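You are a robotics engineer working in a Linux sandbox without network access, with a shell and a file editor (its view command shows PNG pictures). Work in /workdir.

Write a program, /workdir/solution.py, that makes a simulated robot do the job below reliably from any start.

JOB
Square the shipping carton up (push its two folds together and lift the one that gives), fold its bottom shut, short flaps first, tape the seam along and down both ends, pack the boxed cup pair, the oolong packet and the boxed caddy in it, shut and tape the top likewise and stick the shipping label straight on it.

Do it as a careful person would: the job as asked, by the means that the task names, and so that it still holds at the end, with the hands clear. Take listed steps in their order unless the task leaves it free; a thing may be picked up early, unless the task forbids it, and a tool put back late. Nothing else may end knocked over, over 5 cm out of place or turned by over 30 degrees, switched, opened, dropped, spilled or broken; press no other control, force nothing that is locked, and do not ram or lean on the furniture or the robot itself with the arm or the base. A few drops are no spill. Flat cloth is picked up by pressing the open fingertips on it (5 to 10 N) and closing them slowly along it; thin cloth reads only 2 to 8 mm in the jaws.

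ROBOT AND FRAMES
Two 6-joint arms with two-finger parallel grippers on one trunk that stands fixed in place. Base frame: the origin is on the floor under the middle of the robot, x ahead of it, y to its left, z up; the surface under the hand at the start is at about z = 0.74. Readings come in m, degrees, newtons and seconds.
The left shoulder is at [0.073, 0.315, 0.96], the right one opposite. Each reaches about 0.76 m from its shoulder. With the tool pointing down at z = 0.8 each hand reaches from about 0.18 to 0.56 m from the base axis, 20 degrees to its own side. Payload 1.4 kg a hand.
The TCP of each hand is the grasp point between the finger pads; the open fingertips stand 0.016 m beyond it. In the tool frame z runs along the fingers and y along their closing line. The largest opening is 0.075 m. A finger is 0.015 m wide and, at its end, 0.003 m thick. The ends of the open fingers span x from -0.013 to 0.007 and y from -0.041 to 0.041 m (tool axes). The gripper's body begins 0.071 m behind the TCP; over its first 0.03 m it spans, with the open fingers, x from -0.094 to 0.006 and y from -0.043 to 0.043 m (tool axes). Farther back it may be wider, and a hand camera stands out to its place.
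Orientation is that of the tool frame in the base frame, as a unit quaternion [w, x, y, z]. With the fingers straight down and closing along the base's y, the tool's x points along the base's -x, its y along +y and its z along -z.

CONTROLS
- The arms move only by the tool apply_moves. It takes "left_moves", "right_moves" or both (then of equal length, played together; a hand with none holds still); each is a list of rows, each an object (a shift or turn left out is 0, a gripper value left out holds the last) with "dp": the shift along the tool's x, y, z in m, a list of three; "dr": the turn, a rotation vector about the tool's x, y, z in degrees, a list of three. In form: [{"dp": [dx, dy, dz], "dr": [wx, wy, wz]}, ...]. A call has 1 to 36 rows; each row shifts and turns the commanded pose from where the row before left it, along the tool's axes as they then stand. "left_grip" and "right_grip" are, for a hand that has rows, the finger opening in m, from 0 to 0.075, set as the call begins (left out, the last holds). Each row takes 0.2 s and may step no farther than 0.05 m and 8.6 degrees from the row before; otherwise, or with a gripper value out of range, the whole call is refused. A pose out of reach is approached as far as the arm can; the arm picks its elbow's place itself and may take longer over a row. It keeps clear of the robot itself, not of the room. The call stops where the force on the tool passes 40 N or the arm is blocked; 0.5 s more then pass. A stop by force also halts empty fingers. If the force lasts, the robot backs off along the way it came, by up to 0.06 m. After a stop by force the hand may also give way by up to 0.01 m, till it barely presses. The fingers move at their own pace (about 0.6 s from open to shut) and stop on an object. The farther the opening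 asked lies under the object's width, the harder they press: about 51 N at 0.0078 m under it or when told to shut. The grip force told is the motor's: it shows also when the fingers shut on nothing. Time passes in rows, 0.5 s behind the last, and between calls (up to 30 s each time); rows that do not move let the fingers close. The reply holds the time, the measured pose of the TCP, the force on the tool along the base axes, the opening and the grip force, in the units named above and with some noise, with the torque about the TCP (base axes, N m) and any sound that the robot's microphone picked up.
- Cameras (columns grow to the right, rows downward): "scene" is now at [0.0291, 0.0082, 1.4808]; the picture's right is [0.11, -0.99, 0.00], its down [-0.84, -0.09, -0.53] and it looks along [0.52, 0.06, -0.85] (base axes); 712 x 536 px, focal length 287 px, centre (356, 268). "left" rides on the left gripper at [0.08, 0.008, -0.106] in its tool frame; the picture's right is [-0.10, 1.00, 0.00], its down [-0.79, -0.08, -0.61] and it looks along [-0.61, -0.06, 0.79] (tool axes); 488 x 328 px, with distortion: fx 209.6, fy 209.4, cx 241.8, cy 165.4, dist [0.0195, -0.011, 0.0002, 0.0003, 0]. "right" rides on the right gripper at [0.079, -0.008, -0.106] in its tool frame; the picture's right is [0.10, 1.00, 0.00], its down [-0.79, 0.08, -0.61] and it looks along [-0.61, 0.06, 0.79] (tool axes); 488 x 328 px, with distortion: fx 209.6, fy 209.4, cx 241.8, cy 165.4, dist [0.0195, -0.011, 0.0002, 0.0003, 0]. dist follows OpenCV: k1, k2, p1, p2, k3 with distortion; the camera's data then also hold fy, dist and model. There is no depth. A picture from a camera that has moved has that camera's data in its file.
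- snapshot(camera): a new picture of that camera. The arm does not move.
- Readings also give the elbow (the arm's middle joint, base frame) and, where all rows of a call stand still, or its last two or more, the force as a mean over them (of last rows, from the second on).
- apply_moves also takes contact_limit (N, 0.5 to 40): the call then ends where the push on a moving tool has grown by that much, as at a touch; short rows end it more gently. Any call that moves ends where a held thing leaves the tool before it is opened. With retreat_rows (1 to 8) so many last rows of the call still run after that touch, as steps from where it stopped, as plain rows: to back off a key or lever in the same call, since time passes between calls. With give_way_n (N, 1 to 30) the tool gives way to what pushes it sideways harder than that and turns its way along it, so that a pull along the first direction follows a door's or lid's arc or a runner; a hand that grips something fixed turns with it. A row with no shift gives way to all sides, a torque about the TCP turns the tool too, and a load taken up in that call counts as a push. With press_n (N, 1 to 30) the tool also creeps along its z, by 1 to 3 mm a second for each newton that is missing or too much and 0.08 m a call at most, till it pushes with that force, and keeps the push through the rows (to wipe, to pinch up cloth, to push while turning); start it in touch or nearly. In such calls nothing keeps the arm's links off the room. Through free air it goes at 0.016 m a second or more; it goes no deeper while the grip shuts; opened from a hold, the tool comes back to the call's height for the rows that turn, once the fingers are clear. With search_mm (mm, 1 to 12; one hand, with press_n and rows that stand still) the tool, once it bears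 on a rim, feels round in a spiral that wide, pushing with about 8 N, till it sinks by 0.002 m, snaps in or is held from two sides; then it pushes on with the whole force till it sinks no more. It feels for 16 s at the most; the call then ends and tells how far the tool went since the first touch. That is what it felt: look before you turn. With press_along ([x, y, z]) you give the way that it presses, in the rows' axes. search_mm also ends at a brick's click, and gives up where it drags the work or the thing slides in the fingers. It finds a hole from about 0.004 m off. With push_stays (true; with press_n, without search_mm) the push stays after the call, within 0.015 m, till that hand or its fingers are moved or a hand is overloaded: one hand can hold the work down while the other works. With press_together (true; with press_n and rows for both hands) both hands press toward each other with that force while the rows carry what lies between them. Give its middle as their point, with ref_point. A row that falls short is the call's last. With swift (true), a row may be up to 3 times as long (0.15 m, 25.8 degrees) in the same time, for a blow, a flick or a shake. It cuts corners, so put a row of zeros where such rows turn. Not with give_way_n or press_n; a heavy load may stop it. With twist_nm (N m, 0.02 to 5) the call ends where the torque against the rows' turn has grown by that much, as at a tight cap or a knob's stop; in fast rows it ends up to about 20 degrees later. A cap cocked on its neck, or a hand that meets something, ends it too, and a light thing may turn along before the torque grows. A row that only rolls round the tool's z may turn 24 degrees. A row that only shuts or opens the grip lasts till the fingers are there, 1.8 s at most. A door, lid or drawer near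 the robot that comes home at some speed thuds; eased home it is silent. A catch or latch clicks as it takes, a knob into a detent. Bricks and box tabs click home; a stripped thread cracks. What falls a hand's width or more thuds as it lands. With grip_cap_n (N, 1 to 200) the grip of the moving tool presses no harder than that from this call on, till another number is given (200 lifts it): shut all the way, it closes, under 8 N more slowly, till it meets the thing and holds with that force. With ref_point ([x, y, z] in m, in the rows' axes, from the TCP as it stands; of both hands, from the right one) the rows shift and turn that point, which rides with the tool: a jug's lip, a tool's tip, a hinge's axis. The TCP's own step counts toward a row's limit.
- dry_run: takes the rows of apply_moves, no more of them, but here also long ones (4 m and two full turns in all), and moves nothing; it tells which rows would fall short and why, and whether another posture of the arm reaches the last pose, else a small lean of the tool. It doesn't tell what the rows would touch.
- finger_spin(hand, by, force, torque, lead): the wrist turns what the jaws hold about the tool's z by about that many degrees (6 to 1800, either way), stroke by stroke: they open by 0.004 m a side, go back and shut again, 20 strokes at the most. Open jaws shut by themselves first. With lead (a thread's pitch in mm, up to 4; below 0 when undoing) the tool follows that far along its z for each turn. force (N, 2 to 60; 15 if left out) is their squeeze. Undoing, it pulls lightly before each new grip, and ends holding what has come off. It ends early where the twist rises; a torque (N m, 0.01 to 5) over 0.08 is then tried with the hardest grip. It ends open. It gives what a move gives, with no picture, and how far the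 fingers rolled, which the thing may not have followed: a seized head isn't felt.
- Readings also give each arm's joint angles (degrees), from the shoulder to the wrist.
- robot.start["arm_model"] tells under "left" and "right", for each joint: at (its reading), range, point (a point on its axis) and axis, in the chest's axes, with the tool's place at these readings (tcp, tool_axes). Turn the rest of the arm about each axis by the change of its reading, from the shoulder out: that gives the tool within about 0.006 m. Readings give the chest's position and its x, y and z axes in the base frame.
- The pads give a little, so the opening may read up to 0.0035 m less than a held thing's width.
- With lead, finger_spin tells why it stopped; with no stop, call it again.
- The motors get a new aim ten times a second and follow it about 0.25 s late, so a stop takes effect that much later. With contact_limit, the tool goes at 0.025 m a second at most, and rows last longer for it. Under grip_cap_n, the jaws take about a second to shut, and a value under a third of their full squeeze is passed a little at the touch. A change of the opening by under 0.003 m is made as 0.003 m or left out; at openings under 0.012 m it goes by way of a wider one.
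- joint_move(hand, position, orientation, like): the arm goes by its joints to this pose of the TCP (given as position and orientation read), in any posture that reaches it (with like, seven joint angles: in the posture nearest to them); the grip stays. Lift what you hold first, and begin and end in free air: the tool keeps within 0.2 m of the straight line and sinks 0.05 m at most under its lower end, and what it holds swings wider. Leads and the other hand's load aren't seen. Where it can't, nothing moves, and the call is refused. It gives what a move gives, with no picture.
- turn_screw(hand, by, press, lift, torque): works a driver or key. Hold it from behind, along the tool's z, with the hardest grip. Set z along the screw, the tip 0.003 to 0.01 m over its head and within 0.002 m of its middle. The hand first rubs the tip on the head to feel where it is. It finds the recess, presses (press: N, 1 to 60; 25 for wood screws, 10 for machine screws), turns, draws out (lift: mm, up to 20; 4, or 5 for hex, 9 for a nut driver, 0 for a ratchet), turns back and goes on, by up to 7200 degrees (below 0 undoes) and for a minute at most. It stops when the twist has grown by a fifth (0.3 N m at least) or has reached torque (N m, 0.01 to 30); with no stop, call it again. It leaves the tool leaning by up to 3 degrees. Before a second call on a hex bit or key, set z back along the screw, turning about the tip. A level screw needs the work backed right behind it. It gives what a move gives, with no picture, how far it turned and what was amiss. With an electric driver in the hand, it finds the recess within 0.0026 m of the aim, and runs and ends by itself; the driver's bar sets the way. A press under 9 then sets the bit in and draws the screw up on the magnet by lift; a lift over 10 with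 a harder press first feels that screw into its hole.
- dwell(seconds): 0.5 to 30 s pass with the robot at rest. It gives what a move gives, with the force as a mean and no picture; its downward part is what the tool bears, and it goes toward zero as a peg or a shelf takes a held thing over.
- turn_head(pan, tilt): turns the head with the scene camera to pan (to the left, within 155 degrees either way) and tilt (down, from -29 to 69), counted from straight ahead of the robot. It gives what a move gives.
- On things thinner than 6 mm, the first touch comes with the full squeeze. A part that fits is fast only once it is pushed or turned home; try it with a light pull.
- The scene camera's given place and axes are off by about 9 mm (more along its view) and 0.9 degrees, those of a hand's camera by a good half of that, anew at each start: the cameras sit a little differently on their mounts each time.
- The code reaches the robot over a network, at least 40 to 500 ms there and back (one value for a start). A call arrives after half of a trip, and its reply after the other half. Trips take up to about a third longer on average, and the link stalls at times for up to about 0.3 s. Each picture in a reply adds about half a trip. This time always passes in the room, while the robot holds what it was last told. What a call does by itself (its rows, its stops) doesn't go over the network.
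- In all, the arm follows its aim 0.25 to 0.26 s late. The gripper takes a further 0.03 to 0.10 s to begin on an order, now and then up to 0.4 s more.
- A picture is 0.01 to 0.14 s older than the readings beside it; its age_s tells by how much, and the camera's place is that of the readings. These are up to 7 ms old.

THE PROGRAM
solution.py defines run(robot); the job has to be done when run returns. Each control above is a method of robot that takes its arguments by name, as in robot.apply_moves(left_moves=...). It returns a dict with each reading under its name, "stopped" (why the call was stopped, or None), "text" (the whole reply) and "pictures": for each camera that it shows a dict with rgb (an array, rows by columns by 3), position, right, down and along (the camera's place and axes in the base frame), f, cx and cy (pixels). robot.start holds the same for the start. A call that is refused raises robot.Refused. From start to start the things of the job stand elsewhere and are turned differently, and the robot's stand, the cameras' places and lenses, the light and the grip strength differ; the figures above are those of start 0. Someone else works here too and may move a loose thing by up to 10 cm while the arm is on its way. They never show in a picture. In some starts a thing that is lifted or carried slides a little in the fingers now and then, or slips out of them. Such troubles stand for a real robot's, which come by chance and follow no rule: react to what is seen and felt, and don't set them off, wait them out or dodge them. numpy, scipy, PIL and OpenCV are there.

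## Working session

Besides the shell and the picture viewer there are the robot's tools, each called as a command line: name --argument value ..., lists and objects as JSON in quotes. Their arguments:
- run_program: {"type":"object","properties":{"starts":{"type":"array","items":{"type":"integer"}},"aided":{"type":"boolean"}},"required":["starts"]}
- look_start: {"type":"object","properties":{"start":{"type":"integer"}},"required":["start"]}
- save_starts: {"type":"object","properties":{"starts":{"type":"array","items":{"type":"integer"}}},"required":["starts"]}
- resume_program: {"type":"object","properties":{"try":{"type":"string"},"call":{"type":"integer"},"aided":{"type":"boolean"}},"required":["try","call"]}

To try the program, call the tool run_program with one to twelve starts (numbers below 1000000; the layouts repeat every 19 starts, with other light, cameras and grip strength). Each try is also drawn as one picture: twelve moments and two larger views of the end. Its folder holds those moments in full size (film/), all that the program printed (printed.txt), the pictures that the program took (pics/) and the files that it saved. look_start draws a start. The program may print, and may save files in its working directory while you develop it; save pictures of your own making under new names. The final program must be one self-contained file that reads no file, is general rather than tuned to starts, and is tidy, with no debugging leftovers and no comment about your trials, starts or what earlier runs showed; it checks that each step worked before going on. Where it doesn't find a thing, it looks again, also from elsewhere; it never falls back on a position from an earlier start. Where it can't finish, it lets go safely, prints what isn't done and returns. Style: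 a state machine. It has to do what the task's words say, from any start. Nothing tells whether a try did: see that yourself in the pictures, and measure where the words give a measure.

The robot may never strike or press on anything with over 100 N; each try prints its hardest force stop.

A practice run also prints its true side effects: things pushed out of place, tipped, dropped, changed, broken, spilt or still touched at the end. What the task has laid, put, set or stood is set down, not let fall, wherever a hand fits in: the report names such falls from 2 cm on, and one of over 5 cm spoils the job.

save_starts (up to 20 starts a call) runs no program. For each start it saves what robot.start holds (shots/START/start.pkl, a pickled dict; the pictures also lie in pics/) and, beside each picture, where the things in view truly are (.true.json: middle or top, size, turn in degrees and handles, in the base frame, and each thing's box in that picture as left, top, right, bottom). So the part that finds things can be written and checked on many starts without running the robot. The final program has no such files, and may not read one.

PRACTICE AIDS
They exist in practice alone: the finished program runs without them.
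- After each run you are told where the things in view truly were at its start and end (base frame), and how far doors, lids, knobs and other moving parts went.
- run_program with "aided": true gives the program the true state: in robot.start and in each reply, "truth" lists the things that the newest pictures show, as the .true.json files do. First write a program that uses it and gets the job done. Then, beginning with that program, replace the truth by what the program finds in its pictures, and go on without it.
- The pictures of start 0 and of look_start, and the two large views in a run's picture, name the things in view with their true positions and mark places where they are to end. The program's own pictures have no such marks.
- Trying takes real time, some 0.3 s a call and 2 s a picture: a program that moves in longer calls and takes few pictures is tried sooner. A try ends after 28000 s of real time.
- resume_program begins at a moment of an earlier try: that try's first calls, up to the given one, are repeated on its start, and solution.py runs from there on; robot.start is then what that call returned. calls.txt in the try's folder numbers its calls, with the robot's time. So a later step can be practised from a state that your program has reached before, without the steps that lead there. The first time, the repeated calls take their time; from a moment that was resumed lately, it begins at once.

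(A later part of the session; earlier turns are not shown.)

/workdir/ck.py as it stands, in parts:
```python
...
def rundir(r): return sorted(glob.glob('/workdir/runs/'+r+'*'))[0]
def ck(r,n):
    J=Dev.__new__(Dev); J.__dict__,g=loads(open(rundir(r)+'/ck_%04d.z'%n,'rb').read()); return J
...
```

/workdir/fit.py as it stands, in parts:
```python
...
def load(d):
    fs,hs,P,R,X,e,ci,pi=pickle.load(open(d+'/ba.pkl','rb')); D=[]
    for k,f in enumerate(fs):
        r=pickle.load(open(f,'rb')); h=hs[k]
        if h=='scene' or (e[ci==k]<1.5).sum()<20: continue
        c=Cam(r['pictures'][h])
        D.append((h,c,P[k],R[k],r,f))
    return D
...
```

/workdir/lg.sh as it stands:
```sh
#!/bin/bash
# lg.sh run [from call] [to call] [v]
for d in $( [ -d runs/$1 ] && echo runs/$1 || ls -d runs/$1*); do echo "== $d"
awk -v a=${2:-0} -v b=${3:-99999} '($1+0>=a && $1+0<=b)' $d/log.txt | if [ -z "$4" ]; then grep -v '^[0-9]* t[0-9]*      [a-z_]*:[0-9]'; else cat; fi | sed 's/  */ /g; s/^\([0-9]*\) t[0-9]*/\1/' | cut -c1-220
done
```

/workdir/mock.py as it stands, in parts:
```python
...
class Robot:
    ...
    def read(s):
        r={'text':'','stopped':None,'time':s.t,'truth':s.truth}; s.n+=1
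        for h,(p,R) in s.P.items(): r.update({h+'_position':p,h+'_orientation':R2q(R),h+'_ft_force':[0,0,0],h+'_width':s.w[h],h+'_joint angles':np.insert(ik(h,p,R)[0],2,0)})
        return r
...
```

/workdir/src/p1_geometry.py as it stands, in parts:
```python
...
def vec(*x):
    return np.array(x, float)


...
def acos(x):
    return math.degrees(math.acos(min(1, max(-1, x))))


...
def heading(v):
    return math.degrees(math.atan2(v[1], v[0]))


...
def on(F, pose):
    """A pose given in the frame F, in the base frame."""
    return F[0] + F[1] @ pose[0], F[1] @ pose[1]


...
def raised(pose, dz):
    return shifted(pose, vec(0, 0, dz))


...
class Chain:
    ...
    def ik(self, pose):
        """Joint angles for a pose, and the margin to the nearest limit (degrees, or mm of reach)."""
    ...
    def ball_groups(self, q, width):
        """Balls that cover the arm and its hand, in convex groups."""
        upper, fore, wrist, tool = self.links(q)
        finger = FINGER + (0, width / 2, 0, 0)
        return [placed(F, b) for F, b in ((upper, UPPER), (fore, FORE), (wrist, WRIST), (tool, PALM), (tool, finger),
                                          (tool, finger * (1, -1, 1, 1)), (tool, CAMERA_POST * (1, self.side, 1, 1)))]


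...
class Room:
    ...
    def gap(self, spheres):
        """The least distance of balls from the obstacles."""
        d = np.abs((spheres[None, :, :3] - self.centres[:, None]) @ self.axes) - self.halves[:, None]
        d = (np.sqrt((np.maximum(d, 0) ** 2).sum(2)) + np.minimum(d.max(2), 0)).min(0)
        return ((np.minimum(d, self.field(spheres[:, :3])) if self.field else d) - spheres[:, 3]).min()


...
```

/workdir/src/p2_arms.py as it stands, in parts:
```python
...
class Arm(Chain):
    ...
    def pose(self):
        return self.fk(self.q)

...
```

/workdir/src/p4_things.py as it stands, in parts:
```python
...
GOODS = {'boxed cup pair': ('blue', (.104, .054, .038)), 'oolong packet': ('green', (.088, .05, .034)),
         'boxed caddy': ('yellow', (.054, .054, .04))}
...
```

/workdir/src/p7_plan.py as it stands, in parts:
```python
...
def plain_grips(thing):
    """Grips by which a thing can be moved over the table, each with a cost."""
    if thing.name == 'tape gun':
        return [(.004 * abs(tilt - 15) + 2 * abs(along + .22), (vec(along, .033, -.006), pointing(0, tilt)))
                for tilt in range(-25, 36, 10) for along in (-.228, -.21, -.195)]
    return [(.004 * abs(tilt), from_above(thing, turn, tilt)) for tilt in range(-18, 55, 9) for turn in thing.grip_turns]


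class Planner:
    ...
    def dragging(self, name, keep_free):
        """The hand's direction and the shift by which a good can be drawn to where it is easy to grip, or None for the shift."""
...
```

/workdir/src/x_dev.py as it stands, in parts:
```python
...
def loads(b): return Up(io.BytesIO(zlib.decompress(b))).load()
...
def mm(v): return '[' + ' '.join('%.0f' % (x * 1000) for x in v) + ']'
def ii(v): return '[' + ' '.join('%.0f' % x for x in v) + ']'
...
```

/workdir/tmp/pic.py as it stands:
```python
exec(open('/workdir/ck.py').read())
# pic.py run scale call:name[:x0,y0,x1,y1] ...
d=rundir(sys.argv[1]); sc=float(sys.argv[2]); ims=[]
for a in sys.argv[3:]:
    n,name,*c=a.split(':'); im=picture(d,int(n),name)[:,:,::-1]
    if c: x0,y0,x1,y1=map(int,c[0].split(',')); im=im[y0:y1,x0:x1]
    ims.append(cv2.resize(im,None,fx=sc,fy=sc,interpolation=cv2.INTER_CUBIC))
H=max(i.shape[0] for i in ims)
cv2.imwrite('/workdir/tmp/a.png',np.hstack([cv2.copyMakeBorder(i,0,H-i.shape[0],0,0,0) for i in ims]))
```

```bash
cd /workdir && cat ck.py; cat src/p5_bench.py; grep -l "drag:" runs/0[6-9]*/log.txt | wc -l
```

```text
exec(open('/workdir/load.py').read())
__name__='__main__'
exec(compile(open('/workdir/src/x_dev.py').read(),'x_dev','exec'))
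def rundir(r): return sorted(glob.glob('/workdir/runs/'+r+'*'))[0]
def ck(r,n):
    J=Dev.__new__(Dev); J.__dict__,g=loads(open(rundir(r)+'/ck_%04d.z'%n,'rb').read()); return J
def fitfile(r,n,tag='carton'):
    d=rundir(r); (thing,views,spread,others,reach),T,g=loads(open(glob.glob(d+'/fit_%04d_%s.z'%(n,tag))[0],'rb').read())
    for v in views:
        v.rgb=picture(d,v.call,v.name); v.hidden=np.unpackbits(v.hidden)[:v.rgb.shape[0]*v.rgb.shape[1]].reshape(v.rgb.shape[:2])>0
    return thing,views,spread,others,reach,T,g
def picture(d,call,name):
    L=[l.split() for l in open(d+'/calls.txt')]; P=sorted(glob.glob(d+'/pics/*.png'),key=lambda f:int(os.path.basename(f).split('_')[0]))
    S=[int(l[0]) for l in L if l[3]=='snapshot']; f=P[len(P)-len(S)+S.index(call)]; assert name in f,(f,name)
    return cv2.imread(f)[:,:,::-1].copy()
def explain(J,needs):
    room=J.bench.room('carton',*GOODS)
    for nd in needs:
        if isinstance(nd,dict):
            o=''
            for h,p in nd.items():
                q,m=J.arms[h].ik(p); B=np.vstack(J.arms[h].ball_groups(q,.03)); G=[room.gap(b[None]) for b in B]; o+=' %s joint %.0f room %.0f ball %d at %s body %.0f;'%(h,m,min(G)*1000,np.argmin(G),mm(B[np.argmin(G),:3]),BODY.gap(B[5:])*1000)
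            print(o)
        elif isinstance(nd,np.ndarray): print(' balls',round(room.gap(nd)*1000))
        elif not isinstance(nd,Thing): print(' num %.2f'%nd)
def topmap(B,sc=2):
    im=np.dstack([np.where(B.inside>0,255,120)]*3).astype(np.uint8); im[B.free==0]=(0,0,160); im=cv2.resize(im,None,fx=sc,fy=sc,interpolation=0)
    for b in B.room().boxes[1:]:
        c=((corners(b)[:,:2]-MAP_CORNER)/CELL+.5)[:,::-1]*sc; cv2.polylines(im,[cv2.convexHull(c.astype(np.int32))],True,(0,150,0),1)
    return im[::-1,::-1][30*sc:-50*sc,50*sc:-60*sc].copy()

# ---------------------------------------------------------------- the map of the bench

CLUTTER_TOP = TABLE + .075


def cells(points):
    return tuple(np.clip(np.round((points[..., :2] - MAP_CORNER) / CELL).astype(int), 0, np.subtract(MAP_SIZE, 1)).T)


def boards(points):
    """Boxes round the upright boards (the leaflets) among points."""
    points = points[(points[:, 2] > CLUTTER_TOP + .015) & (points[:, 2] < 1.1)]
    _, groups = connected_components(np.linalg.norm(points[:, None, :2] - points[:, :2], axis=2) < .07)
    for group in (points[groups == k] for k in np.flatnonzero(np.bincount(groups) >= 10)):
        for limit in (.03, .012, .006):
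            middle = group.mean(0)
            normal = np.linalg.svd(group - middle, full_matrices=False)[2][2]
            group = group[abs((group - middle) @ normal) <= max(limit, np.median(abs((group - middle) @ normal)))]
        normal *= np.sign(normal[:2] @ middle[:2])
        R = Rz(heading(normal)) @ Ry(-math.degrees(math.asin(normal[2])))
        if R[2, 2] > .8:
            along, up = (group - middle) @ R[:, 1], (vec(TABLE, 1.04) - middle[2]) / R[2, 2]
            yield box((middle, R), (-.003, along.min() - .025, up[0]), (.05, along.max() + .025, up[1]))


class Bench:
    """The table, what stands fast on it, and the things of the job."""

    def __init__(self, eyes, views, points):
        self.things, scene = {}, views[0]
        for name in ('tape gun', *GOODS, 'carton', 'label feeder'):
            found = (self.search(name, view) for view in views)
            self.things[name] = next(filter(None, found), None)
            if self.things[name] is None:
                raise Setback(f'the {name} is nowhere to be seen')
        F = self.levelling(views)
        eyes.reframe(F, views)
        for name, thing in self.things.items():
            self.things[name] = fit(thing, views, thing.on_table(20, 15), self.others(name), .015)
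        back = frame(*self.things['label feeder'].pose[0][:2], self.find_table(scene), TABLE)
        self.fixed = [box(back, (.1, -2, -1), (.3, 2, 1)), *boards(F[0] + points @ F[1].T)]
        self.find_clutter(scene)
        self.fixed.append(self.further_leaflet(back))

    def others(self, *names):
        """The things that may hide the named ones."""
        return [thing for name, thing in self.things.items()
                if thing and name not in names and not (name == 'carton' and thing.flat)]

    def search(self, name, view):
        others = self.others(name)
        if name in GOODS:
            return find_good(name, view, others)
        return {'carton': find_carton, 'tape gun': find_gun, 'label feeder': find_feeder}[name](view, others)

    def levelling(self, views):
        """The change of frame that puts the things' feet on a level table."""
        rows, errors = [], []
        for name, thing in self.things.items():
            found = fit(thing, views, np.r_[20, 20, 20, thing.on_table(0, 15)[3:]], self.others(name))
            x, y, z = np.vstack(found.solids()).mean(0)
            weight = found.match * (.3 if name == 'label feeder' else 1)
            rows.append(weight * vec(1, y, .45 - x))
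            errors.append(weight * (thing.pose[0][2] - found.pose[0][2]))
        rows = np.array(rows)
        lift, *turn = np.linalg.solve(rows.T @ rows + np.diag((.002, .002, .002)), rows.T @ errors)
        R, pivot = rotmat(np.degrees((*turn, 0))), vec(.45, 0, TABLE)
        return pivot + (0, 0, lift) - R @ pivot, R

    def find_table(self, scene):
        """Map how far inside the white table's edge each cell lies, up to the feeder.  Gives the table's heading."""
        place, R = self.things['label feeder'].pose
        white = (top_view(scene, tinted(scene, 'white') * ~scene.hidden) > .5) & ((GRID - place[:2]) @ R[:2, 0] < 0)
        white = ndimage.binary_opening(white, iterations=2)
        covered = top_view(scene, scene.cover([s for thing in self.things.values() for s in thing.solids()])) > .5
        labels, _ = ndimage.label(white | ndimage.binary_dilation(covered, iterations=6))
        hull = cv2.convexHull(np.argwhere(white & (labels == labels[cells(self.things['carton'].pose[0])]))[:, ::-1].astype(np.int32))
        table = cv2.fillConvexPoly(np.zeros(MAP_SIZE, np.uint8), hull, 1)
        self.inside = (ndimage.distance_transform_edt(table) - ndimage.distance_transform_edt(1 - table)) * CELL
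        slopes = np.dstack(np.gradient(ndimage.gaussian_filter(self.inside, 8))) / CELL
        return heading(slopes[(abs(self.inside) < .05) & (slopes @ R[:2, 0] > .98)].sum(0) + R[:2, 0])

    def find_clutter(self, scene):
        """How far each cell of the map lies from things that are no part of the job, on the table or beside it."""
        grey = (scene.rgb / scene.white).mean(2).astype(np.float32)
        rough = cv2.morphologyEx(cv2.GaussianBlur(grey, (0, 0), .8), cv2.MORPH_GRADIENT, np.ones((3, 3))) > .13
        bare = (tinted(scene, 'white') > .6) | (grey > .5) & (tinted(scene, 'card') > .5)
        known = scene.cover([corners(b) for b in self.room().boxes[1:] + [PLATE]])
        strange, unseen = (top_view(scene, image & ~ndimage.binary_dilation(known, iterations=6)) > .5
                           for image in (rough | ~bare, scene.hidden))
        slope = np.abs(np.gradient(self.inside))
        beside = slope[1] > .5 * slope[0]
        clutter = (strange | unseen) & ((self.inside > .015) | beside & (self.inside < -.025)) | unseen & beside
        clutter = ndimage.binary_opening(ndimage.binary_closing(clutter, iterations=2), iterations=1)
        labels, _ = ndimage.label(clutter)
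        clutter &= np.bincount(labels.ravel())[labels] * CELL ** 2 > .0008
        self.free = ndimage.distance_transform_edt(~clutter) * CELL

    def further_leaflet(self, back):
        """The cameras see little of the wall to the left of the carton's own leaflet, so another is assumed to lean there."""
        ends = [((corners(board) - back[0]) @ back[1][:, 1]).max() for board in self.fixed[1:]
                if np.linalg.norm(board[0] - self.things['carton'].pose[0]) < .45]
        return box(on(back, (vec(-.03, 0, 0), Ry(16))), (0, min(ends, default=-.07) + .15, 0), (.05, 2, .31))

    def clutter_distance(self, points):
        return np.hypot(self.free[cells(points)], np.maximum(points[:, 2] - CLUTTER_TOP, 0))

    def room(self, *without):
        """All obstacles but the table, without some things."""
        things = [thing for name, thing in self.things.items() if thing and name not in without]
        return Room(self.fixed + [b for thing in things for b in thing.boxes()], self.clutter_distance)
17
```

```bash
cd /workdir && for f in $(grep -l "drag:" runs/0[6-9]*/log.txt); do echo "== $f"; grep -E "see approach:[0-9]*/drag|look_round:[0-9]*/drag.*(pair|oolong|caddy)|found (boxed|oolong)" $f | grep -A2 "approach" | grep -v "^--" | sed 's/  */ /g; s/ t[0-9]* / /; s/:[0-9]*\/drag//; s/ | err.*//; s/ m[0-9.]* n[0-9]*//; s/boxed //; s/ packet//' | tr '\n' ';' | cut -c1-420; echo; done
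```

```text
== runs/078_start24/log.txt
525 see approach moved [1 1 0] caddy at [663 376 760] 9;534 see look_round moved [3 -5 0] caddy at [620 390 760] 13;

== runs/078_start31/log.txt
125 see approach moved [4 1 0] cup pair at [231 179 759] 90;134 see look_round moved [-23 2 0] cup pair at [234 180 759] 91;137 see approach moved [-1 1 0] cup pair at [233 180 759] 92;146 see look_round moved [-21 1 0] cup pair at [243 181 759] 91;149 see approach moved [-1 1 0] cup pair at [241 182 759] 93;158 see look_round moved [-15 0 0] cup pair at [243 181 759] 92;193 see approach moved [4 1 0] cup pair at [24

== runs/078_start32/log.txt
118 see approach moved [2 -1 0] oolong at [223 201 757] 107;127 see look_round moved [-19 2 0] oolong at [232 204 757] 109;130 see approach moved [2 -1 0] oolong at [235 203 757] 108;139 see look_round moved [-20 2 0] oolong at [242 206 757] 110;

== runs/084_start40/log.txt
184 see approach moved [-1 -1 0] cup pair at [437 438 759] 180;194 see look_round moved [-16 -8 0] cup pair at [402 412 759] -180;

== runs/084_start50/log.txt
125 see approach moved [-0 -0 0] cup pair at [229 180 759] 91;135 MISS look_round moved [0 0 0] cup pair at [269 180 759] 90;136 found cup pair at [293 172 759] 90;

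== runs/084_start51/log.txt
149 see approach moved [0 -0 0] oolong at [223 203 757] 106;159 see look_round moved [23 -8 0] oolong at [286 194 757] 106;

== runs/084_start54/log.txt
147 see approach moved [1 -1 0] cup pair at [244 290 759] 83;157 MISS look_round moved [0 0 0] cup pair at [283 291 759] 83;158 found cup pair at [313 290 759] 83;

== runs/085_start58/log.txt
574 see approach moved [-1 -1 0] oolong at [563 219 757] 90;587 see approach moved [2 -16 0] oolong at [566 164 757] 91;600 see approach moved [6 -3 0] oolong at [570 218 757] 90;620 see approach moved [4 -15 0] oolong at [568 165 757] 89;633 see approach moved [8 -4 0] oolong at [571 216 757] 89;646 see approach moved [8 -17 0] oolong at [572 163 757] 88;658 found oolong at [572 163 757] 90;661 see approach moved [-

== runs/085_start62/log.txt
545 see approach moved [1 0 0] caddy at [673 373 760] 10;557 MISS look_round moved [0 0 0] caddy at [612 413 760] 12;558 found caddy at [673 374 760] 9;561 see approach moved [-1 -0 0] caddy at [673 374 760] 9;573 MISS look_round moved [0 0 0] caddy at [613 414 760] 9;574 found caddy at [673 375 760] 9;577 see approach moved [-0 -0 0] caddy at [672 374 760] 9;589 MISS look_round moved [0 0 0] caddy at [613 415 760] 9

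== runs/085_start66/log.txt
467 see approach moved [0 -1 0] oolong at [539 342 757] 121;477 see look_round moved [6 -17 0] oolong at [564 227 757] 119;

== runs/085_start69/log.txt
171 see approach moved [-1 2 0] cup pair at [227 179 759] 91;181 see look_round moved [18 -4 0] cup pair at [286 174 759] 90;

== runs/085_start70/log.txt
124 see approach moved [0 0 0] oolong at [223 202 757] 107;134 see look_round moved [19 -7 0] oolong at [282 194 757] 106;231 found oolong at [235 311 757] 130;

== runs/092_start80/log.txt
441 see approach moved [-0 -1 0] cup pair at [558 419 759] -91;490 found cup pair at [399 381 759] 88;

== runs/092_start81/log.txt
492 see approach moved [1 0 0] caddy at [667 373 760] 9;505 MISS look_round moved [0 0 0] caddy at [607 413 760] 10;506 found caddy at [667 373 760] 9;509 see approach moved [0 0 0] caddy at [667 373 760] 9;522 MISS look_round moved [0 0 0] caddy at [627 413 760] 9;523 found caddy at [667 373 760] 10;526 see approach moved [0 1 0] caddy at [668 373 760] 10;536 MISS look_round moved [0 0 0] caddy at [607 413 760] 10;5

== runs/092_start85/log.txt
190 see approach moved [-1 -1 0] caddy at [459 341 760] -179;200 see look_round moved [-13 -7 0] caddy at [427 315 760] -178;607 found oolong at [521 325 757] 106;

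== runs/092_start87/log.txt
425 see approach moved [1 1 0] oolong at [555 371 757] 133;435 MISS look_round moved [0 0 0] oolong at [454 310 757] 133;436 found oolong at [555 370 757] 133;439 see approach moved [1 1 0] oolong at [555 371 757] 133;449 MISS look_round moved [0 0 0] oolong at [455 310 757] 133;450 found oolong at [555 370 757] 133;453 see approach moved [1 1 0] oolong at [556 372 757] 133;463 MISS look_round moved [0 0 0] oolong at

== runs/092_start88/log.txt
125 see approach moved [-1 -1 0] cup pair at [221 180 759] 90;136 see look_round moved [20 -8 0] cup pair at [283 173 759] 90;359 see approach moved [2 2 0] cup pair at [257 297 759] 58;369 MISS look_round moved [0 0 0] cup pair at [295 275 759] 58;370 found cup pair at [321 268 759] 61;
```

```bash
cd /workdir && cat > tmp/q.py <<'E'
exec(open('/workdir/ck.py').read())
for r,n,name in (('092_start81',487,'boxed caddy'),('092_start87',422,'oolong packet')):
    try: J=ck(r,n)
    except Exception as e:
        print(sorted(glob.glob(rundir(r)+'/ck_*'))); continue
    J.plan.movable=set(GOODS)
    g=J.bench.things[name]; print(g.pose[0],g.yaw, J.site)
    for b in J.bench.fixed: print('fixed',mm(b[0]),round(heading(b[1][:,0])),mm(b[2]))
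    room=J.bench.room(name)
    for c,grip in plain_grips(g):
        p=on(g.pose,grip); q,m=J.arms['left'].ik(p)
        if m>-5:
            B=np.vstack(J.arms['left'].ball_groups(q,.075)); G=[room.gap(b[None]) for b in B]
            print('az %.0f tilt %.0f'%(heading(p[1][:,0])+180,acos(-p[1][2,2])),'m %.0f %.0f'%(m,J.arms['left'].ik(raised(p,.06))[1]),ii(q),'room %.0f ball %d at %s'%(min(G)*1000,np.argmin(G),mm(B[np.argmin(G),:3])))
    R,s=J.plan.dragging(name,np.array([[0,0,0,0.]])); print('drag',s,'tilt',acos(-R[2,2]),heading(R[:,0])+180)
E
OMP_NUM_THREADS=1 python3 tmp/q.py; python3 tmp/pic.py 092_start81 2 489:scene:0,60,480,400
```

```text
[0.667 0.373 0.76 ] 9.858960139227406 (array([0.412, 0.162, 0.   ]), array([[ 0.987,  0.163,  0.   ],
       [-0.163,  0.987,  0.   ],
       [ 0.   ,  0.   ,  1.   ]]))
fixed [881 -287 740] 0 [100 2000 1000]
fixed [729 105 883] 0 [27 227 157]
fixed [732 749 883] 0 [27 212 157]
fixed [718 1098 882] 0 [25 615 155]
az 10 tilt 36 m 17 8 [-7 71 43 30 92 3] room -16 ball 39 at [702 326 873]
az 10 tilt 45 m 52 45 [-6 63 65 8 92 2] room -9 ball 36 at [688 330 841]
az 10 tilt 54 m 59 66 [-6 59 79 -11 93 2] room -6 ball 32 at [677 332 800]
drag [-0.06  0.04  0.  ] tilt 50.0 340.0
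['/workdir/runs/092_start87/ck_0054.z', '/workdir/runs/092_start87/ck_0057.z', '/workdir/runs/092_start87/ck_0155.z', '/workdir/runs/092_start87/ck_0179.z', '/workdir/runs/092_start87/ck_0232.z', '/workdir/runs/092_start87/ck_0251.z', '/workdir/runs/092_start87/ck_0329.z', '/workdir/runs/092_start87/ck_0348.z', '/workdir/runs/092_start87/ck_0371.z', '/workdir/runs/092_start87/ck_0395.z', '/workdir/runs/092_start87/ck_0420.z', '/workdir/runs/092_start87/ck_0433.z', '/workdir/runs/092_start87/ck_0447.z', '/workdir/runs/092_start87/ck_0461.z', '/workdir/runs/092_start87/ck_0486.z', '/workdir/runs/092_start87/ck_0511.z', '/workdir/runs/092_start87/ck_0536.z', '/workdir/runs/092_start87/ck_0554.z', '/workdir/runs/092_start87/ck_0601.z', '/workdir/runs/092_start87/ck_0620.z', '/workdir/runs/092_start87/ck_0695.z', '/workdir/runs/092_start87/ck_0713.z', '/workdir/runs/092_start87/ck_0750.z']
```

View /workdir/tmp/a.png

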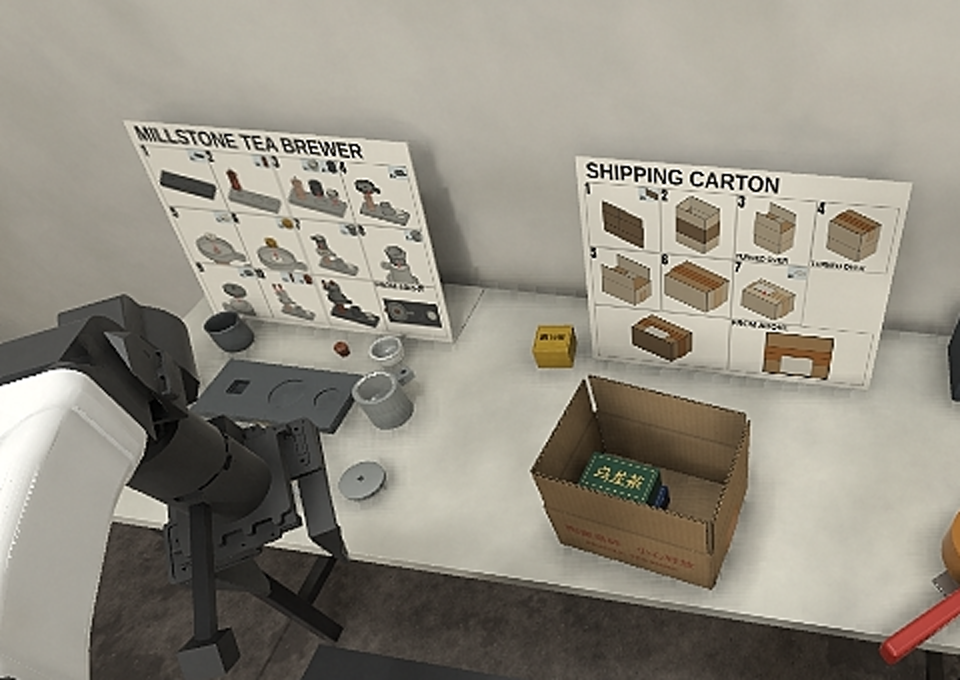

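```bash
cd /workdir && cat > tmp/q.py <<'E'
exec(open('/workdir/ck.py').read())
import json
L={}
for f in glob.glob('shots/*/pics/*.true.json')+glob.glob('shots/*/*.true.json'):
    d=json.load(open(f)); d=d if isinstance(d,list) else d.get('things',d)
    for t in d:
        if 'leaflet' in t['name']: L.setdefault(int(f.split('/')[1])%19,{})[t['name']]=t
print(sorted(L)); print(list(L.values())[0])
for r in sorted(glob.glob('runs/08[45]*')+glob.glob('runs/092*')):
    k=int(r.split('start')[1])%19
    if k not in L or 'carton leaflet' not in L[k]: continue
    J,g=loads(open(sorted(glob.glob(r+'/ck_*.z'))[0],'rb').read()); t=L[k]['carton leaflet']; c=g[0]+g[1]@vec(*t['centre'])
    for b in J['bench'].fixed[1:-1]:
        if np.linalg.norm(b[0]-c)<.1:
            v=(c-b[0])@b[1]; print(r[5:],k,'margins %.0f %.0f'%(1000*(b[2][1]-v[1]-.21),1000*(b[2][1]+v[1]-.21)),'front %.0f'%(1000*(v[0]+b[2][0])),end=' | ')
E
OMP_NUM_THREADS=1 python3 tmp/q.py
```

```text
[7, 8, 16]
{'carton leaflet': {'name': 'carton leaflet', 'centre': [0.587, 0.202, 0.886], 'size': [0.42, 0.131, 0.292], 'yaw': -86.0, 'tilt': 0, 'foot_top_z': [0.74, 1.032], 'box': [128, 155, 324, 328]}}
084_start54 16 margins 19 22 front 24 | 085_start73 16 margins 18 17 front 26 | 092_start84 8 margins 12 28 front 24 | 
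```

```bash
cd /workdir && sed -n '331,$p' src/p9_job.py
```

```text
                    yield from (Gun(F), {'left': on(deck, left), 'right': on(F, TAPING_GRIP)}, placed(F, GUN_DOTS))
            yield {'left': on(deck, bridging(.075))}
            yield {'right': on(on(deck, roller(.16, .05, 20)), TAPING_GRIP)}

        yield with_gun(), self.plan.work_room('tape gun')
        carton = self.carton_room(site)
        for lift in (0, .055):
            yield carton.gap(np.vstack(arm.ball_groups(arm.ik(raised(on(gun.pose, TAPING_GRIP), lift))[0], .05))) / .02

    def tape_bottom(self):
        if self.turns != 1:
            return 'fold_bottom'
        self.tape_seam()
        return 'pack'

    def tape_top(self):
        self.tape_seam()
        return 'label'

    def tape_seam(self):
        """Tape up the right end, along the seam and down the left end, while the left hand holds the flaps shut."""
        arms, drift = self.arms, np.zeros(3)
        self.prepare(self.taping, (55, 60, 50, 65, 45), with_gun=True)
        self.take('right', 'tape gun', TAPING_GRIP)

        def gun_at(*place):
            return on(on(self.deck(), shifted(roller(*place), -drift)), self.held['right'][1])

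        def run(way):
            """Wherever the roller does not press, its aim is moved against its drift.  Gives how much too high it ends."""
            for y, z, lean, along, down, step in way:
                free = vec(1, not along, not down)
                drift[:] *= free
                if not arms.move('right', gun_at(y, z, lean), step=step, rows=3, push=deck[1] @ (0, along, -down)):
                    raise Setback('the tape gun was stopped')
                off = on(inverse(deck), self.in_hand('right').pose)[0] - (0, y, z)
                drift[:] = np.clip(drift + .6 * free * off, -.012, .012)
            return off[2]

        self.travel({'right': gun_at(-.15, 0, 3)})
        self.approach('carton', lambda: {'left': on(self.deck(), bridging(.075))}, {'left': .07})
        for z, width, force in ((.032, .07, 3), (.018, .05, 9), (.006, .035, 15)):
            arms.move('left', on(self.deck(), bridging(z)), step=.007, grip=width, push=-force * UPWARD)
        self.bend_flaps(90, 90, 90, 90)
        self.see('carton', self.views('right'))
        self.check_hold('right', 'left')
        if apart(self.held['right'][1], self.taken['right'], .012, 6) > 1 + self.troubles / 2:
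            raise Mishap('the tape gun has slid in the fingers')
        arms['right'].point, deck = inverse(self.held['right'][1])[0], self.deck()
        arms.move('right', gun_at(-.132, TAIL, 0))
        arms.settle('right')
        run(TAPE_ON)
        arms.move('left', shifted(arms['left'].aim, deck[1] @ (0, .02, .025)), push=np.zeros(3))
        arms.move('left', (arms['left'].aim[0] + deck[1] @ (.05, 0, 0), on(deck, holding_down(0))[1]), on(deck, holding_down(.03)),
                  step=.025, grip=0)
        arms.settle('left')
        arms.move('left', on(deck, holding_down(.006)), step=.008)
        for force in (7, 13):
            arms.move('left', rows=2, push=-force * UPWARD)
        run(TAPE_OFF)
        for _ in range(3):
            if run(TAPE_ROUND) < .012:
                break
        for _ in range(3):
            if run(TAPE_DOWN) < .007:
                break
        for lean in (45, 37, 30, 24):
            arms.heard.clear()
            arms.move('right', gun_at(*TAPE_DOWN[0][:2], lean), turn=3, push=deck[1] @ (0, -3, 0))
            if 'snap' in arms.heard:
                break
        arms.move('right', gun_at(.15, -.04, lean), step=.01, push=np.zeros(3))
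        arms.move('left', on(deck, holding_down(.05)), push=np.zeros(3))
        self.park('left')
        arms.move('right', gun_at(.16, .05, 20))
        self.put('right', self.held['right'][0].pose)
        self.check_tape()

    def check_tape(self):
        """Look for tape along the seam and on both ends, if need be from a second side."""
        views = []
        for elevation, azimuth in ((35, 100), (22, 70)):
            views += self.watch(self.deck()[0], elevation, azimuth)
            if not self.see('carton', views):
                raise Setback('the flaps are not shut')
            deck = self.deck()
            marks = {'the seam': tape_marks(views, raised(deck, LID), np.arange(-.09, .1, .01))}
            for h, s in SIDE.items():
                marks[f'the {h} end'] = tape_marks(views, on(deck, (vec(0, s * END, 0), Rx(-90 * s))), s * np.arange(.004, .03, .003))
            bare = [name for name, rows in marks.items() if rows.sum() < .8 * len(rows)]
            if not bare and min(map(len, marks.values())) > 3:
                break
        if bare:
            raise Setback('tape is missing on ' + ' and '.join(bare))
        self.carton.taped += 1

    # ---- packing

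    def slot(self, name, site):
        """The pose of the hand that sets a good down in the carton."""
        y, z, azimuth, tilt, aside = PACKING[name]
        return on(site, (vec(0, y + aside, TABLE + 2 * Carton.BOARD + z + GOODS[name][1][2] + .005), pointing(azimuth, tilt)))

    def over_slot(self, name, pose):
        """That pose lifted till the good is above the flaps, and tilted if the arm needs it."""
        lifted = raised(pose, 2 * Carton.WALL + Carton.FLAP + .01 - PACKING[name][1])
        return self.arms['left'].nearest(lambda tilt, _: on(lifted, (np.zeros(3), Ry(tilt))), (2, 0), need=4)

    def packing(self, site):
        carton = self.carton.at(carton_pose(site, 3))
        yield from ({'left': raised(self.slot(name, site), .12)} for name in GOODS)
        for name in GOODS:
            yield carton
            yield {'left': raised(self.slot(name, site), .005)}
        yield from ({'left': self.over_slot(name, self.slot(name, site))} for name in GOODS)
        name = list(GOODS)[len(self.packed)]
        yield max(.3, self.plan.packing_grip(name, self.bench.room('carton', *GOODS) + carton.boxes())[1])

    def pack(self):
        yaws = (-10, 0, -20, -30)
        while self.turns < 3:
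            self.roll(*((lambda site: self.gripping(site, 2), (0, 10, -10)) if self.turns < 2 else (self.packing, yaws)))
        for name in list(GOODS)[len(self.packed):]:
            if name in self.lost and self.fallen_in(name) and not self.fetch(name):
                continue
            for enough in (.3, .3, .2, 0):
                self.prepare(self.packing, yaws)
                grip, ease = self.plan.packing_grip(name)
                if ease >= enough and not self.bench.things[name].toppled:
                    break
                self.move_aside(name, self.packing_space())
            else:
                raise Setback(f'there is no room to take the {name}')
            self.pack_good(name, grip)
        return 'fold_top'

    def packing_space(self):
        return self.plan.judge(self.packing(self.site), self.bench.room('carton', *GOODS))[1]

    def contents(self):
        return [good.at(on(self.site, good.pose)) for good in self.packed.values()]

    def count_in(self, name):
        """Note a good as packed, with its place in the carton."""
        good = self.bench.things[name]
        self.packed[name], self.bench.things[name] = good.at(on(inverse(self.site), good.pose)), None

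    def pack_good(self, name, grip):
        arms = self.arms
        self.take('left', name, grip)

        def place():
            return on(self.slot(name, self.site), inverse(grip))

        def tool(lift):
            return raised(on(place(), self.held['left'][1]), lift)

        top = self.over_slot(name, tool(0))
        self.travel({'left': top})
        self.check_hold('left')
        self.see('carton', self.views('left'))
        arms.move('left', tool(.035))
        arms.settle('left')
        pose = tool(.005)
        arms.move('left', pose, step=.005)
        self.let_go('left', place())
        arms.move('left', grip=min(.075, arms['left'].width + .012), rows=3)
        arms.move('left', raised(pose, .1), top)
        view = self.eyes.look('left')
        coloured, visible = overlap(self.bench.things[name], view, [self.carton.near_side(view)])
        if coloured < .45 or visible < .1:
            self.lost.add(name)
            raise Mishap(f'the {name} is not in its place')
        self.count_in(name)

    def fallen_in(self, name):
        """Whether a lost good is seen inside the carton."""
        self.park()
        self.see('carton', self.views())
        self.travel({'left': self.over_slot(name, self.slot(name, self.site))}, {'left': .075})
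        view, best = self.eyes.look('left'), None
        for level in [TABLE + 2 * Carton.BOARD] + [below.pose[0][2] + below.half[2] for below in self.contents()]:
            good = find_good(name, view, [self.carton.near_side(view)], level)
            if good is None or (abs(on(inverse(self.site), good.pose)[0][:2]) > (Carton.V, Carton.U)).any():
                continue
            core = placed(good.pose, good.dots() * (.8, .8, .6, 0))
            if all(Room(other.boxes()).gap(core) > 0 for other in self.contents()) and (not best or good.match > best.match):
                best = self.bench.things[name] = good
        return best is not None

    def fetch(self, name):
        """Lift a fallen good out of the carton, to pack it anew.  False if the hand does not fit in and the good may stay."""
        good = self.bench.things[name]
        grip, ease = self.plan.inner_grip(name, self.contents())
        if ease > -.3:
            place = self.plan.parking(good, grip, self.packing_space())
            self.take('left', name, grip)
            self.lost.discard(name)
            self.put('left', place)
            return True
        if good.pose[0][2] + good.half[2] > self.deck()[0][2] - Carton.BOARD:
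            raise Setback(f'the {name} has fallen into the carton and stands out of it')
        print(f'the {name} has fallen into the carton where the hand does not fit in')
        self.lost.discard(name)
        self.count_in(name)
        return False

    # ---- the label

    def labelling(self, site):
        deck = self.deck(site)
        yield {'right': on(deck, laying(35, z=.03))}
        yield {'right': on(deck, laying(4, -.06, .03)), 'left': on(deck, rubbing(.03, .04))}
        yield {'left': on(deck, rubbing(-.04, 0))}
        yield Room(Gun(self.gun_home).boxes()).gap(placed(site, FOOTPRINT + (0, 0, .78, 0))) / .03

    def label(self):
        self.prepare(self.labelling, (5, -3, 13, 21))
        self.peel_label()
        self.stick_label(self.aim_label())
        label = Thing('label', 'white', on(self.deck(), frame(LABEL_X, 0, 90, LID)), [LABEL])
        views = self.watch(self.deck()[0], 50)
        self.see('carton', views)
        label = fit(label, views, label.on_table(15, 8))
        if label.match < .5 or abs(wrap(label.yaw - self.carton.yaw, 90)) > 5:
            print('not done: the label is not seen to lie straight on the carton')
        return 'tidy'

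    def peel_label(self):
        """Pinch the label's free end and draw it off the feeder."""
        arms, label = self.arms, label_on(self.bench.things['label feeder'])

        def pinch(x, z):
            return on(label.pose, tips((x - .052, 0, z), pinching(0, 25)))

        self.travel({'right': pinch(-.025, 0)}, {'right': .03})
        arms.settle('right')
        arms.move('right', pinch(.014, -.001), step=.005)
        arms.settle('right')
        arms.move('right', grip=0, rows=5, grip_cap_n=15)
        for x, z, step in ((.004, .015, .004), (-.02, .04, .006), (-.08, .07, .01)):
            arms.move('right', pinch(x, z), step=step)
        if overlap(label.at(shifted(label.pose, .02 * label.pose[1][:, 0])), self.eyes.look())[0] > .45:
            raise Setback('the label has stayed on the feeder')

    def aim_label(self):
        """Hold the label over the carton.  Gives the deck frame, shifted and turned against the way it sits in the fingers."""
        arms, label = self.arms, Thing('label', 'white', HANGING, [LABEL])
        arms['right'].load = placed(HANGING, label.dots()) + (0, 0, 0, .015)
        try:
            self.travel({'right': on(self.deck(), laying(35, z=.03))})
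        finally:
            arms['right'].load = None
        arms.settle('right')
        views, label = self.views('right'), label.at(on(arms['right'].aim, HANGING))
        self.see('carton', views)
        if overlap(label, views[0])[0] < .3:
            raise Setback('the label is not in the fingers')
        found = fit(label, views[:1], vec(5, 6, 2, 3, 3, 5), reach=.015)
        off, skew = on(inverse(label.pose), found.pose) if found.match > .6 else BASE
        return on(self.deck(), on(frame(LABEL_X + off[1], 0, -rotvec(skew)[2]), frame(-LABEL_X, 0, 0)))

    def stick_label(self, aimed):
        """Lay the label down from its free end, hold it with the left hand while the right lets go, and press it on."""
        arms, deck = self.arms, self.deck()
        arms.move('right', on(aimed, laying(35, z=.03)))
        arms.settle('right')
        arms.move('right', *[on(aimed, laying(angle)) for angle in (35, 28, 20, 12, 4)], step=.005)
        self.travel({'left': on(deck, rubbing(.03, .035))}, {'left': .03})
        arms.settle('left')
        arms.move('left', on(deck, rubbing(.03, .002)), step=.008)
        arms.move('left', on(deck, rubbing(.03, 0)), rows=3, push=-6 * UPWARD)
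        arms.move('right', on(aimed, laying(4, z=.005)), rows=3, grip=.014)
        arms.move('right', on(aimed, laying(4, -.02, .004)), step=.004)
        arms.move('right', on(aimed, laying(4, -.06, .03)))
        for y in (.01, -.015, -.04):
            arms.move('left', raised(arms['left'].aim, .012), on(deck, rubbing(y, .012)), push=np.zeros(3))
            arms.move('left', on(deck, rubbing(y, 0)), rows=4, hold=2, push=-6 * UPWARD)
        arms.move('left', on(deck, rubbing(0, .06)), push=np.zeros(3))

    def tidy(self):
        self.look_round()
        if apart(self.bench.things['tape gun'].pose, self.gun_home, .015, 8) > 1:
            self.move_gun(self.gun_home)
        self.park()
        return 'done'


def run(robot):
    Job(robot).run()
```

```bash
cd /workdir && ./lg.sh 092_start88 54 82 v | cut -c1-190; ./lg.sh 092_start88 83 1000 | grep -E "READY|carry |slide to|SETBACK" | cut -c1-100 | tr '\n' ';'
```

```text
== runs/092_start88
54 look_round:1829/square 
55 see look_round:1832/square m0.97 n117 moved [0 0 0] carton at [323 -95 746] 0 [2 0 0 0 0 0 0 0 0] | err [0 -0 -0] yaw 0.3 true [? ? ? 0 ? ? ? ? ?] tilt 0
56 prepare:2067/square 
56 CHECK square 0 prepare:2067/square
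57 look_round:1829/prepare 
58 see look_round:1832/prepare m0.97 n118 moved [0 -0 0] carton at [323 -95 746] 0 [2 0 0 0 0 0 0 0 0] | err [0 -0 -0] yaw 0.3 true [? ? ? 0 ? ? ? ? ?] tilt 0
58 carry tape gun to [332 -552 769] -64
59 approach:1837/take r[264 -405 817] e[1 0 -1] [-0 -0 0] F[-1 -0 0] w50
61 see approach:1839/take m0.88 n95 moved [-1 -2 0] tape gun at [456 -443 769] -1 | err [0 0 0] [0 2 0] yaw -1 tilt 0
62 approach:1845/take r[264 -406 817] e[2 0 -1] [-0 -0 0] F[-2 2 1] w50
63 approach:1846/take 
64 take:1885/carry r[252 -404 782] e[-10 2 19] [1 2 -0] F[0 0 19] w50
65 take:1887/carry r[247 -402 780] e[-15 4 17] [1 4 -0] F[-1 -2 22] w50
66 >> take:1888/carry stopped in row 1 (right hand): the force on the tool passed its limit at 40 N (the readings are from after the stop); the commanded pose is now the measured one
66 take:1888/carry r[245 -399 781] e[0 0 0] [0 0 0] F[1 0 -0] w27
67 take:1892/carry r[267 -406 795] e[5 0 2] [-0 -1 0] F[-0 -0 -2] w27
69 hold take:1893/carry m0.93 n72 w27 [-9 -7 -18] [-0 -7 -3] tape gun at [461 -453 766] -4 | err [3 -3 -3] [3 1 1] yaw -2 tilt 0
71 put:1904/carry r[274 -359 856] e[1 0 5] [0 -1 0] F[2 -1 -1] w27
73 hold put:1905/carry m0.01 n89 w27 [0 0 0] [0 0 0] tape gun at [322 -548 806] -67 | err [-8 -9 54] [35 82 65] yaw 26 tilt 0
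74 put:1907/carry r[274 -358 845] e[0 2 4] [0 -0 -0] F[-0 1 1] w27
75 put:1908/carry r[274 -359 842] e[-0 1 1] [0 0 -0] F[-1 1 1] w27
76 put:1909/carry r[274 -360 797] e[1 0 1] [0 0 -0] F[-0 -2 4] w27
77 put:1911/carry r[272 -359 797] e[-2 1 1] [0 1 -0] F[1 -1 9] w57
78 put:1912/carry r[274 -360 852] e[1 -0 -3] [-0 0 -0] F[-0 -0 -2] w57
80 MISS put:1915/carry m0.01 n126 moved [0 0 0] tape gun at [332 -552 769] -64 | err [-14 -17 0] [24 69 0] yaw 30 tilt 0
80 carry oolong packet to [420 340 757] -90
81 approach:1837/take l[302 210 833] e[-2 -0 2] [-1 1 1] F[0 1 0] w75 r[275 -361 853] e[2 -1 -2] [-0 -0 -0] F[0 1 -0] w57
91 hold take:1893/carry m1.00 n76 w49 [-1 -2 -1] [-1 -2 -1] oolong packet at [306 210 788] 64 | err ;94 hold put:1905/carry m1.00 n79 w49 [-0 -1 -0] [0 0 1] oolong packet at [416 345 791] -89 | err [-1;101 see put:1915/carry m0.94 n106 moved [-1 2 0] oolong packet at [419 342 757] -90 | err [-1 -2 0] ;101 carry boxed caddy to [320 360 760] 180;112 hold take:1893/carry m1.00 n87 w54 [-1 -1 -1] [-0 0 0] boxed caddy at [448 200 790] 40 | err [-0;115 hold put:1905/carry m0.99 n90 w54 [-0 0 1] [-0 -1 -0] boxed caddy at [317 364 796] -179 | err [-;122 see put:1915/carry m1.00 n84 moved [1 5 0] boxed caddy at [321 365 760] -180 | err [-1 -1 0] yaw;136 carry boxed cup pair to [260 240 759] 120;147 hold take:1893/carry m0.90 n84 w54 [-4 -3 -2] [1 -1 -0] boxed cup pair at [284 171 787] 89 | err;150 hold put:1905/carry m0.70 n88 w54 [1 -1 0] [0 -0 1] boxed cup pair at [259 243 792] 122 | err [1;157 see put:1915/carry m0.95 n114 moved [-2 1 0] boxed cup pair at [258 241 759] 120 | err [1 -2 0] ;157 slide to [345 -50 0] 0;173 carry boxed cup pair to [260 260 759] 90;184 hold take:1893/carry m1.00 n83 w54 [2 -1 -1] [0 -2 -0] boxed cup pair at [258 242 787] 120 | err;187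 hold put:1905/carry m1.00 n75 w54 [-0 0 0] [0 0 -0] boxed cup pair at [258 265 794] 91 | err [0 ;194 see put:1915/carry m0.95 n109 moved [-3 3 0] boxed cup pair at [257 263 759] 89 | err [-1 -0 0] ;194 carry oolong packet to [440 340 757] 120;205 hold take:1893/carry m0.99 n75 w50 [1 -4 -1] [0 -1 -0] oolong packet at [418 342 784] -90 | err ;209 hold put:1905/carry m1.00 n85 w50 [-0 -0 0] [0 0 0] oolong packet at [436 350 792] 121 | err [-1;216 see put:1915/carry m0.99 n109 moved [-1 4 0] oolong packet at [439 344 757] 121 | err [-1 -1 0] ;216 carry boxed caddy to [480 260 760] -90;227 hold take:1893/carry m0.90 n63 w54 [1 -1 -5] [-0 1 -1] boxed caddy at [325 362 788] 180 | err [-;230 hold put:1905/carry m1.00 n76 w54 [-2 -1 4] [0 -1 1] boxed caddy at [475 267 797] -89 | err [-1 ;237 see put:1915/carry m1.00 n96 moved [0 1 0] boxed caddy at [480 261 760] -90 | err [0 1 0] yaw 0 ;237 slide to [330 10 0] 0;254 carry boxed cup pair to [260 280 759] 60;265 hold take:1893/carry m0.99 n89 w54 [-3 -0 -0] [-1 -3 -0] boxed cup pair at [258 263 791] 90 | er;268 hold put:1905/carry m0.95 n88 w54 [-0 -0 -1] [-0 0 0] boxed cup pair at [256 285 791] 61 | err [;275 see put:1915/carry m0.98 n115 moved [-2 1 0] boxed cup pair at [258 281 759] 60 | err [-0 0 0] y;275 carry boxed caddy to [340 360 760] 90;286 hold take:1893/carry m1.00 n77 w54 [-1 -2 -1] [0 0 -0] boxed caddy at [475 261 785] -90 | err [-;290 hold put:1905/carry m1.00 n81 w54 [-0 0 1] [-0 -0 -0] boxed caddy at [337 365 795] 91 | err [-1 ;297 see put:1915/carry m1.00 n102 moved [1 4 0] boxed caddy at [341 364 760] 89 | err [-0 -0 0] yaw ;297 READY squaring [331 13 0] 1 ease 0.8;335 carry tape gun to [347 -512 769] -64;346 hold take:1893/carry m0.95 n76 w22 [2 -3 -1] [-2 -1 -1] tape gun at [472 -453 780] -6 | err [1 -;349 hold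 put:1905/carry m0.94 n66 w22 [-0 -1 3] [-0 0 1] tape gun at [347 -511 805] -64 | err [-0 -0;356 see put:1915/carry m0.93 n98 moved [7 2 0] tape gun at [354 -510 769] -63 | err [-1 1 0] [0 2 0];370 carry boxed cup pair to [360 280 759] 0;381 hold take:1893/carry m0.93 n85 w54 [0 -2 -0] [-1 -1 -0] boxed cup pair at [320 273 790] 60 | err;384 hold put:1905/carry m0.99 n87 w54 [0 -0 0] [1 -1 -0] boxed cup pair at [358 286 791] 1 | err [-1;391 see put:1915/carry m1.00 n102 moved [-1 -0 0] boxed cup pair at [359 280 759] 0 | err [-2 -0 0] ;391 slide to [330 55 0] 10;408 READY lambda [331 54 0] 10 ease 1.1;432 READY folding [363 54 0] -1 ease 1.3;479 SETBACK tape_bottom there is no room for this work;487 SETBACK tape_bottom there is no room for this work;495 SETBACK tape_bottom there is no room for this work;503 slide to [360 -170 0] 50;523 READY taping [361 -172 0] 49 ease -0.7;600 slide to [330 -65 0] -10;619 READY lambda [332 -65 0] -9 ease 1.3;619 carry boxed cup pair to [260 280 759] 90;630 hold take:1893/carry m0.99 n91 w54 [0 -1 -0] [-0 -1 -1] boxed cup pair at [359 282 787] -1 | err;633 hold put:1905/carry m0.98 n85 w54 [1 -0 1] [-0 -2 -0] boxed cup pair at [253 285 788] 90 | err [;640 see put:1915/carry m0.95 n128 moved [-2 0 0] boxed cup pair at [258 280 759] 89 | err [-2 -0 0] ;663 carry boxed cup pair to [360 260 759] -90;674 hold take:1893/carry m0.99 n96 w54 [-1 -1 -1] [-1 -2 -0] boxed cup pair at [262 281 790] 89 | er;678 hold put:1905/carry m0.99 n93 w54 [-0 -1 -0] [0 1 1] boxed cup pair at [358 263 791] -89 | err [;685 see put:1915/carry m0.82 n116 moved [-4 2 0] boxed cup pair at [356 262 759] -90 | err [1 0 0] y;685 READY lambda [360 39 0] 11 ease 1.3;685 carry boxed cup pair to [260 280 759] 90;696 hold take:1893/carry m0.99 n86 w54 [2 -1 -1] [0 -1 0] boxed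 cup pair at [355 259 789] -90 | err ;700 hold put:1905/carry m0.97 n91 w54 [0 0 0] [-0 -1 -0] boxed cup pair at [260 283 792] 90 | err [-;707 see put:1915/carry m0.95 n128 moved [0 0 0] boxed cup pair at [260 280 759] 90 | err [-1 -0 0] y;730 slide to [375 115 0] -10;747 READY packing [373 114 0] -10 ease 1.0;773 READY packing [373 114 0] -10 ease 0.3;773 carry oolong packet to [260 260 757] 90;784 hold take:1893/carry m1.00 n88 w50 [-2 -0 -1] [0 -1 0] oolong packet at [439 344 788] 121 | err ;787 hold put:1905/carry m1.00 n80 w50 [0 0 1] [-0 -1 -0] oolong packet at [260 265 789] 90 | err [-1;794 see put:1915/carry m0.97 n113 moved [-2 -1 0] oolong packet at [258 259 757] 90 | err [-1 -0 0] ;797 READY packing [373 114 0] -10 ease 1.0;823 READY packing [373 114 0] -10 ease 1.0;849 slide to [390 85 0] 8;866 READY folding [389 85 0] 8 ease 0.8;918 SETBACK tape_top there is no room for this work;926 SETBACK tape_top there is no room for this work;934 SETBACK tape_top there is no room for this work;
```

```bash
cd /workdir && L=$(awk '$4=="snapshot"{print $1}' runs/092_start88/calls.txt | awk '$1>50 && $1<140' | tr '\n' ' '); echo $L; python3 tmp/pic.py 092_start88 1.3 56:scene:250,100,712,536 79:scene:250,100,712,536
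```

```text
51 55 58 60 61 68 69 72 73 79 80 82 83 90 91 93 94 100 101 103 104 111 112 114 115 121 122 124 125 135 136 138 139Traceback (most recent call last):
  File "/workdir/tmp/pic.py", line 5, in <module>
    n,name,*c=a.split(':'); im=picture(d,int(n),name)[:,:,::-1]
                               ~~~~~~~^^^^^^^^^^^^^^^
  File "<string>", line 14, in picture
ValueError: 56 is not in list
```

```bash
cd /workdir && python3 tmp/pic.py 092_start88 1.25 60:scene:400,130,712,536 61:right 68:scene:400,130,712,536; ./lg.sh 092_start88 40 54 | cut -c1-150
```

```text
== runs/092_start88
52 gauge [-13 0 0] -0.1 offsets [-0. 0.1 0.2 0.1 -0.4 1.3] [ 0.1 -0. -0. 2.9 0.7 1.6]
52 tape gun at [457 -440 769] -0 | err [-0 1 0] [0 1 0] yaw -0 tilt 0 m0.81
52 boxed cup pair at [223 181 759] 90 | err [-0 1 0] yaw -0 tilt 0 m1.00
52 oolong packet at [304 211 757] 64 | err [-0 -0 0] yaw -0 tilt 0 m0.94
52 boxed caddy at [445 200 760] 41 | err [-0 -1 0] yaw 0 tilt 0 m1.00
52 carton at [323 -95 746] -0 [2 0 0 0 0 0 0 0 0] | err [0 -0 -0] yaw 0.1 true [2 0 -0 0 0 0 -0 0 0] tilt 0 m0.99
52 label feeder at [514 -434 815] 0 | err [-34 1 38] yaw 0 tilt 0 m0.62
53 CHECK square 0 square:2240
```

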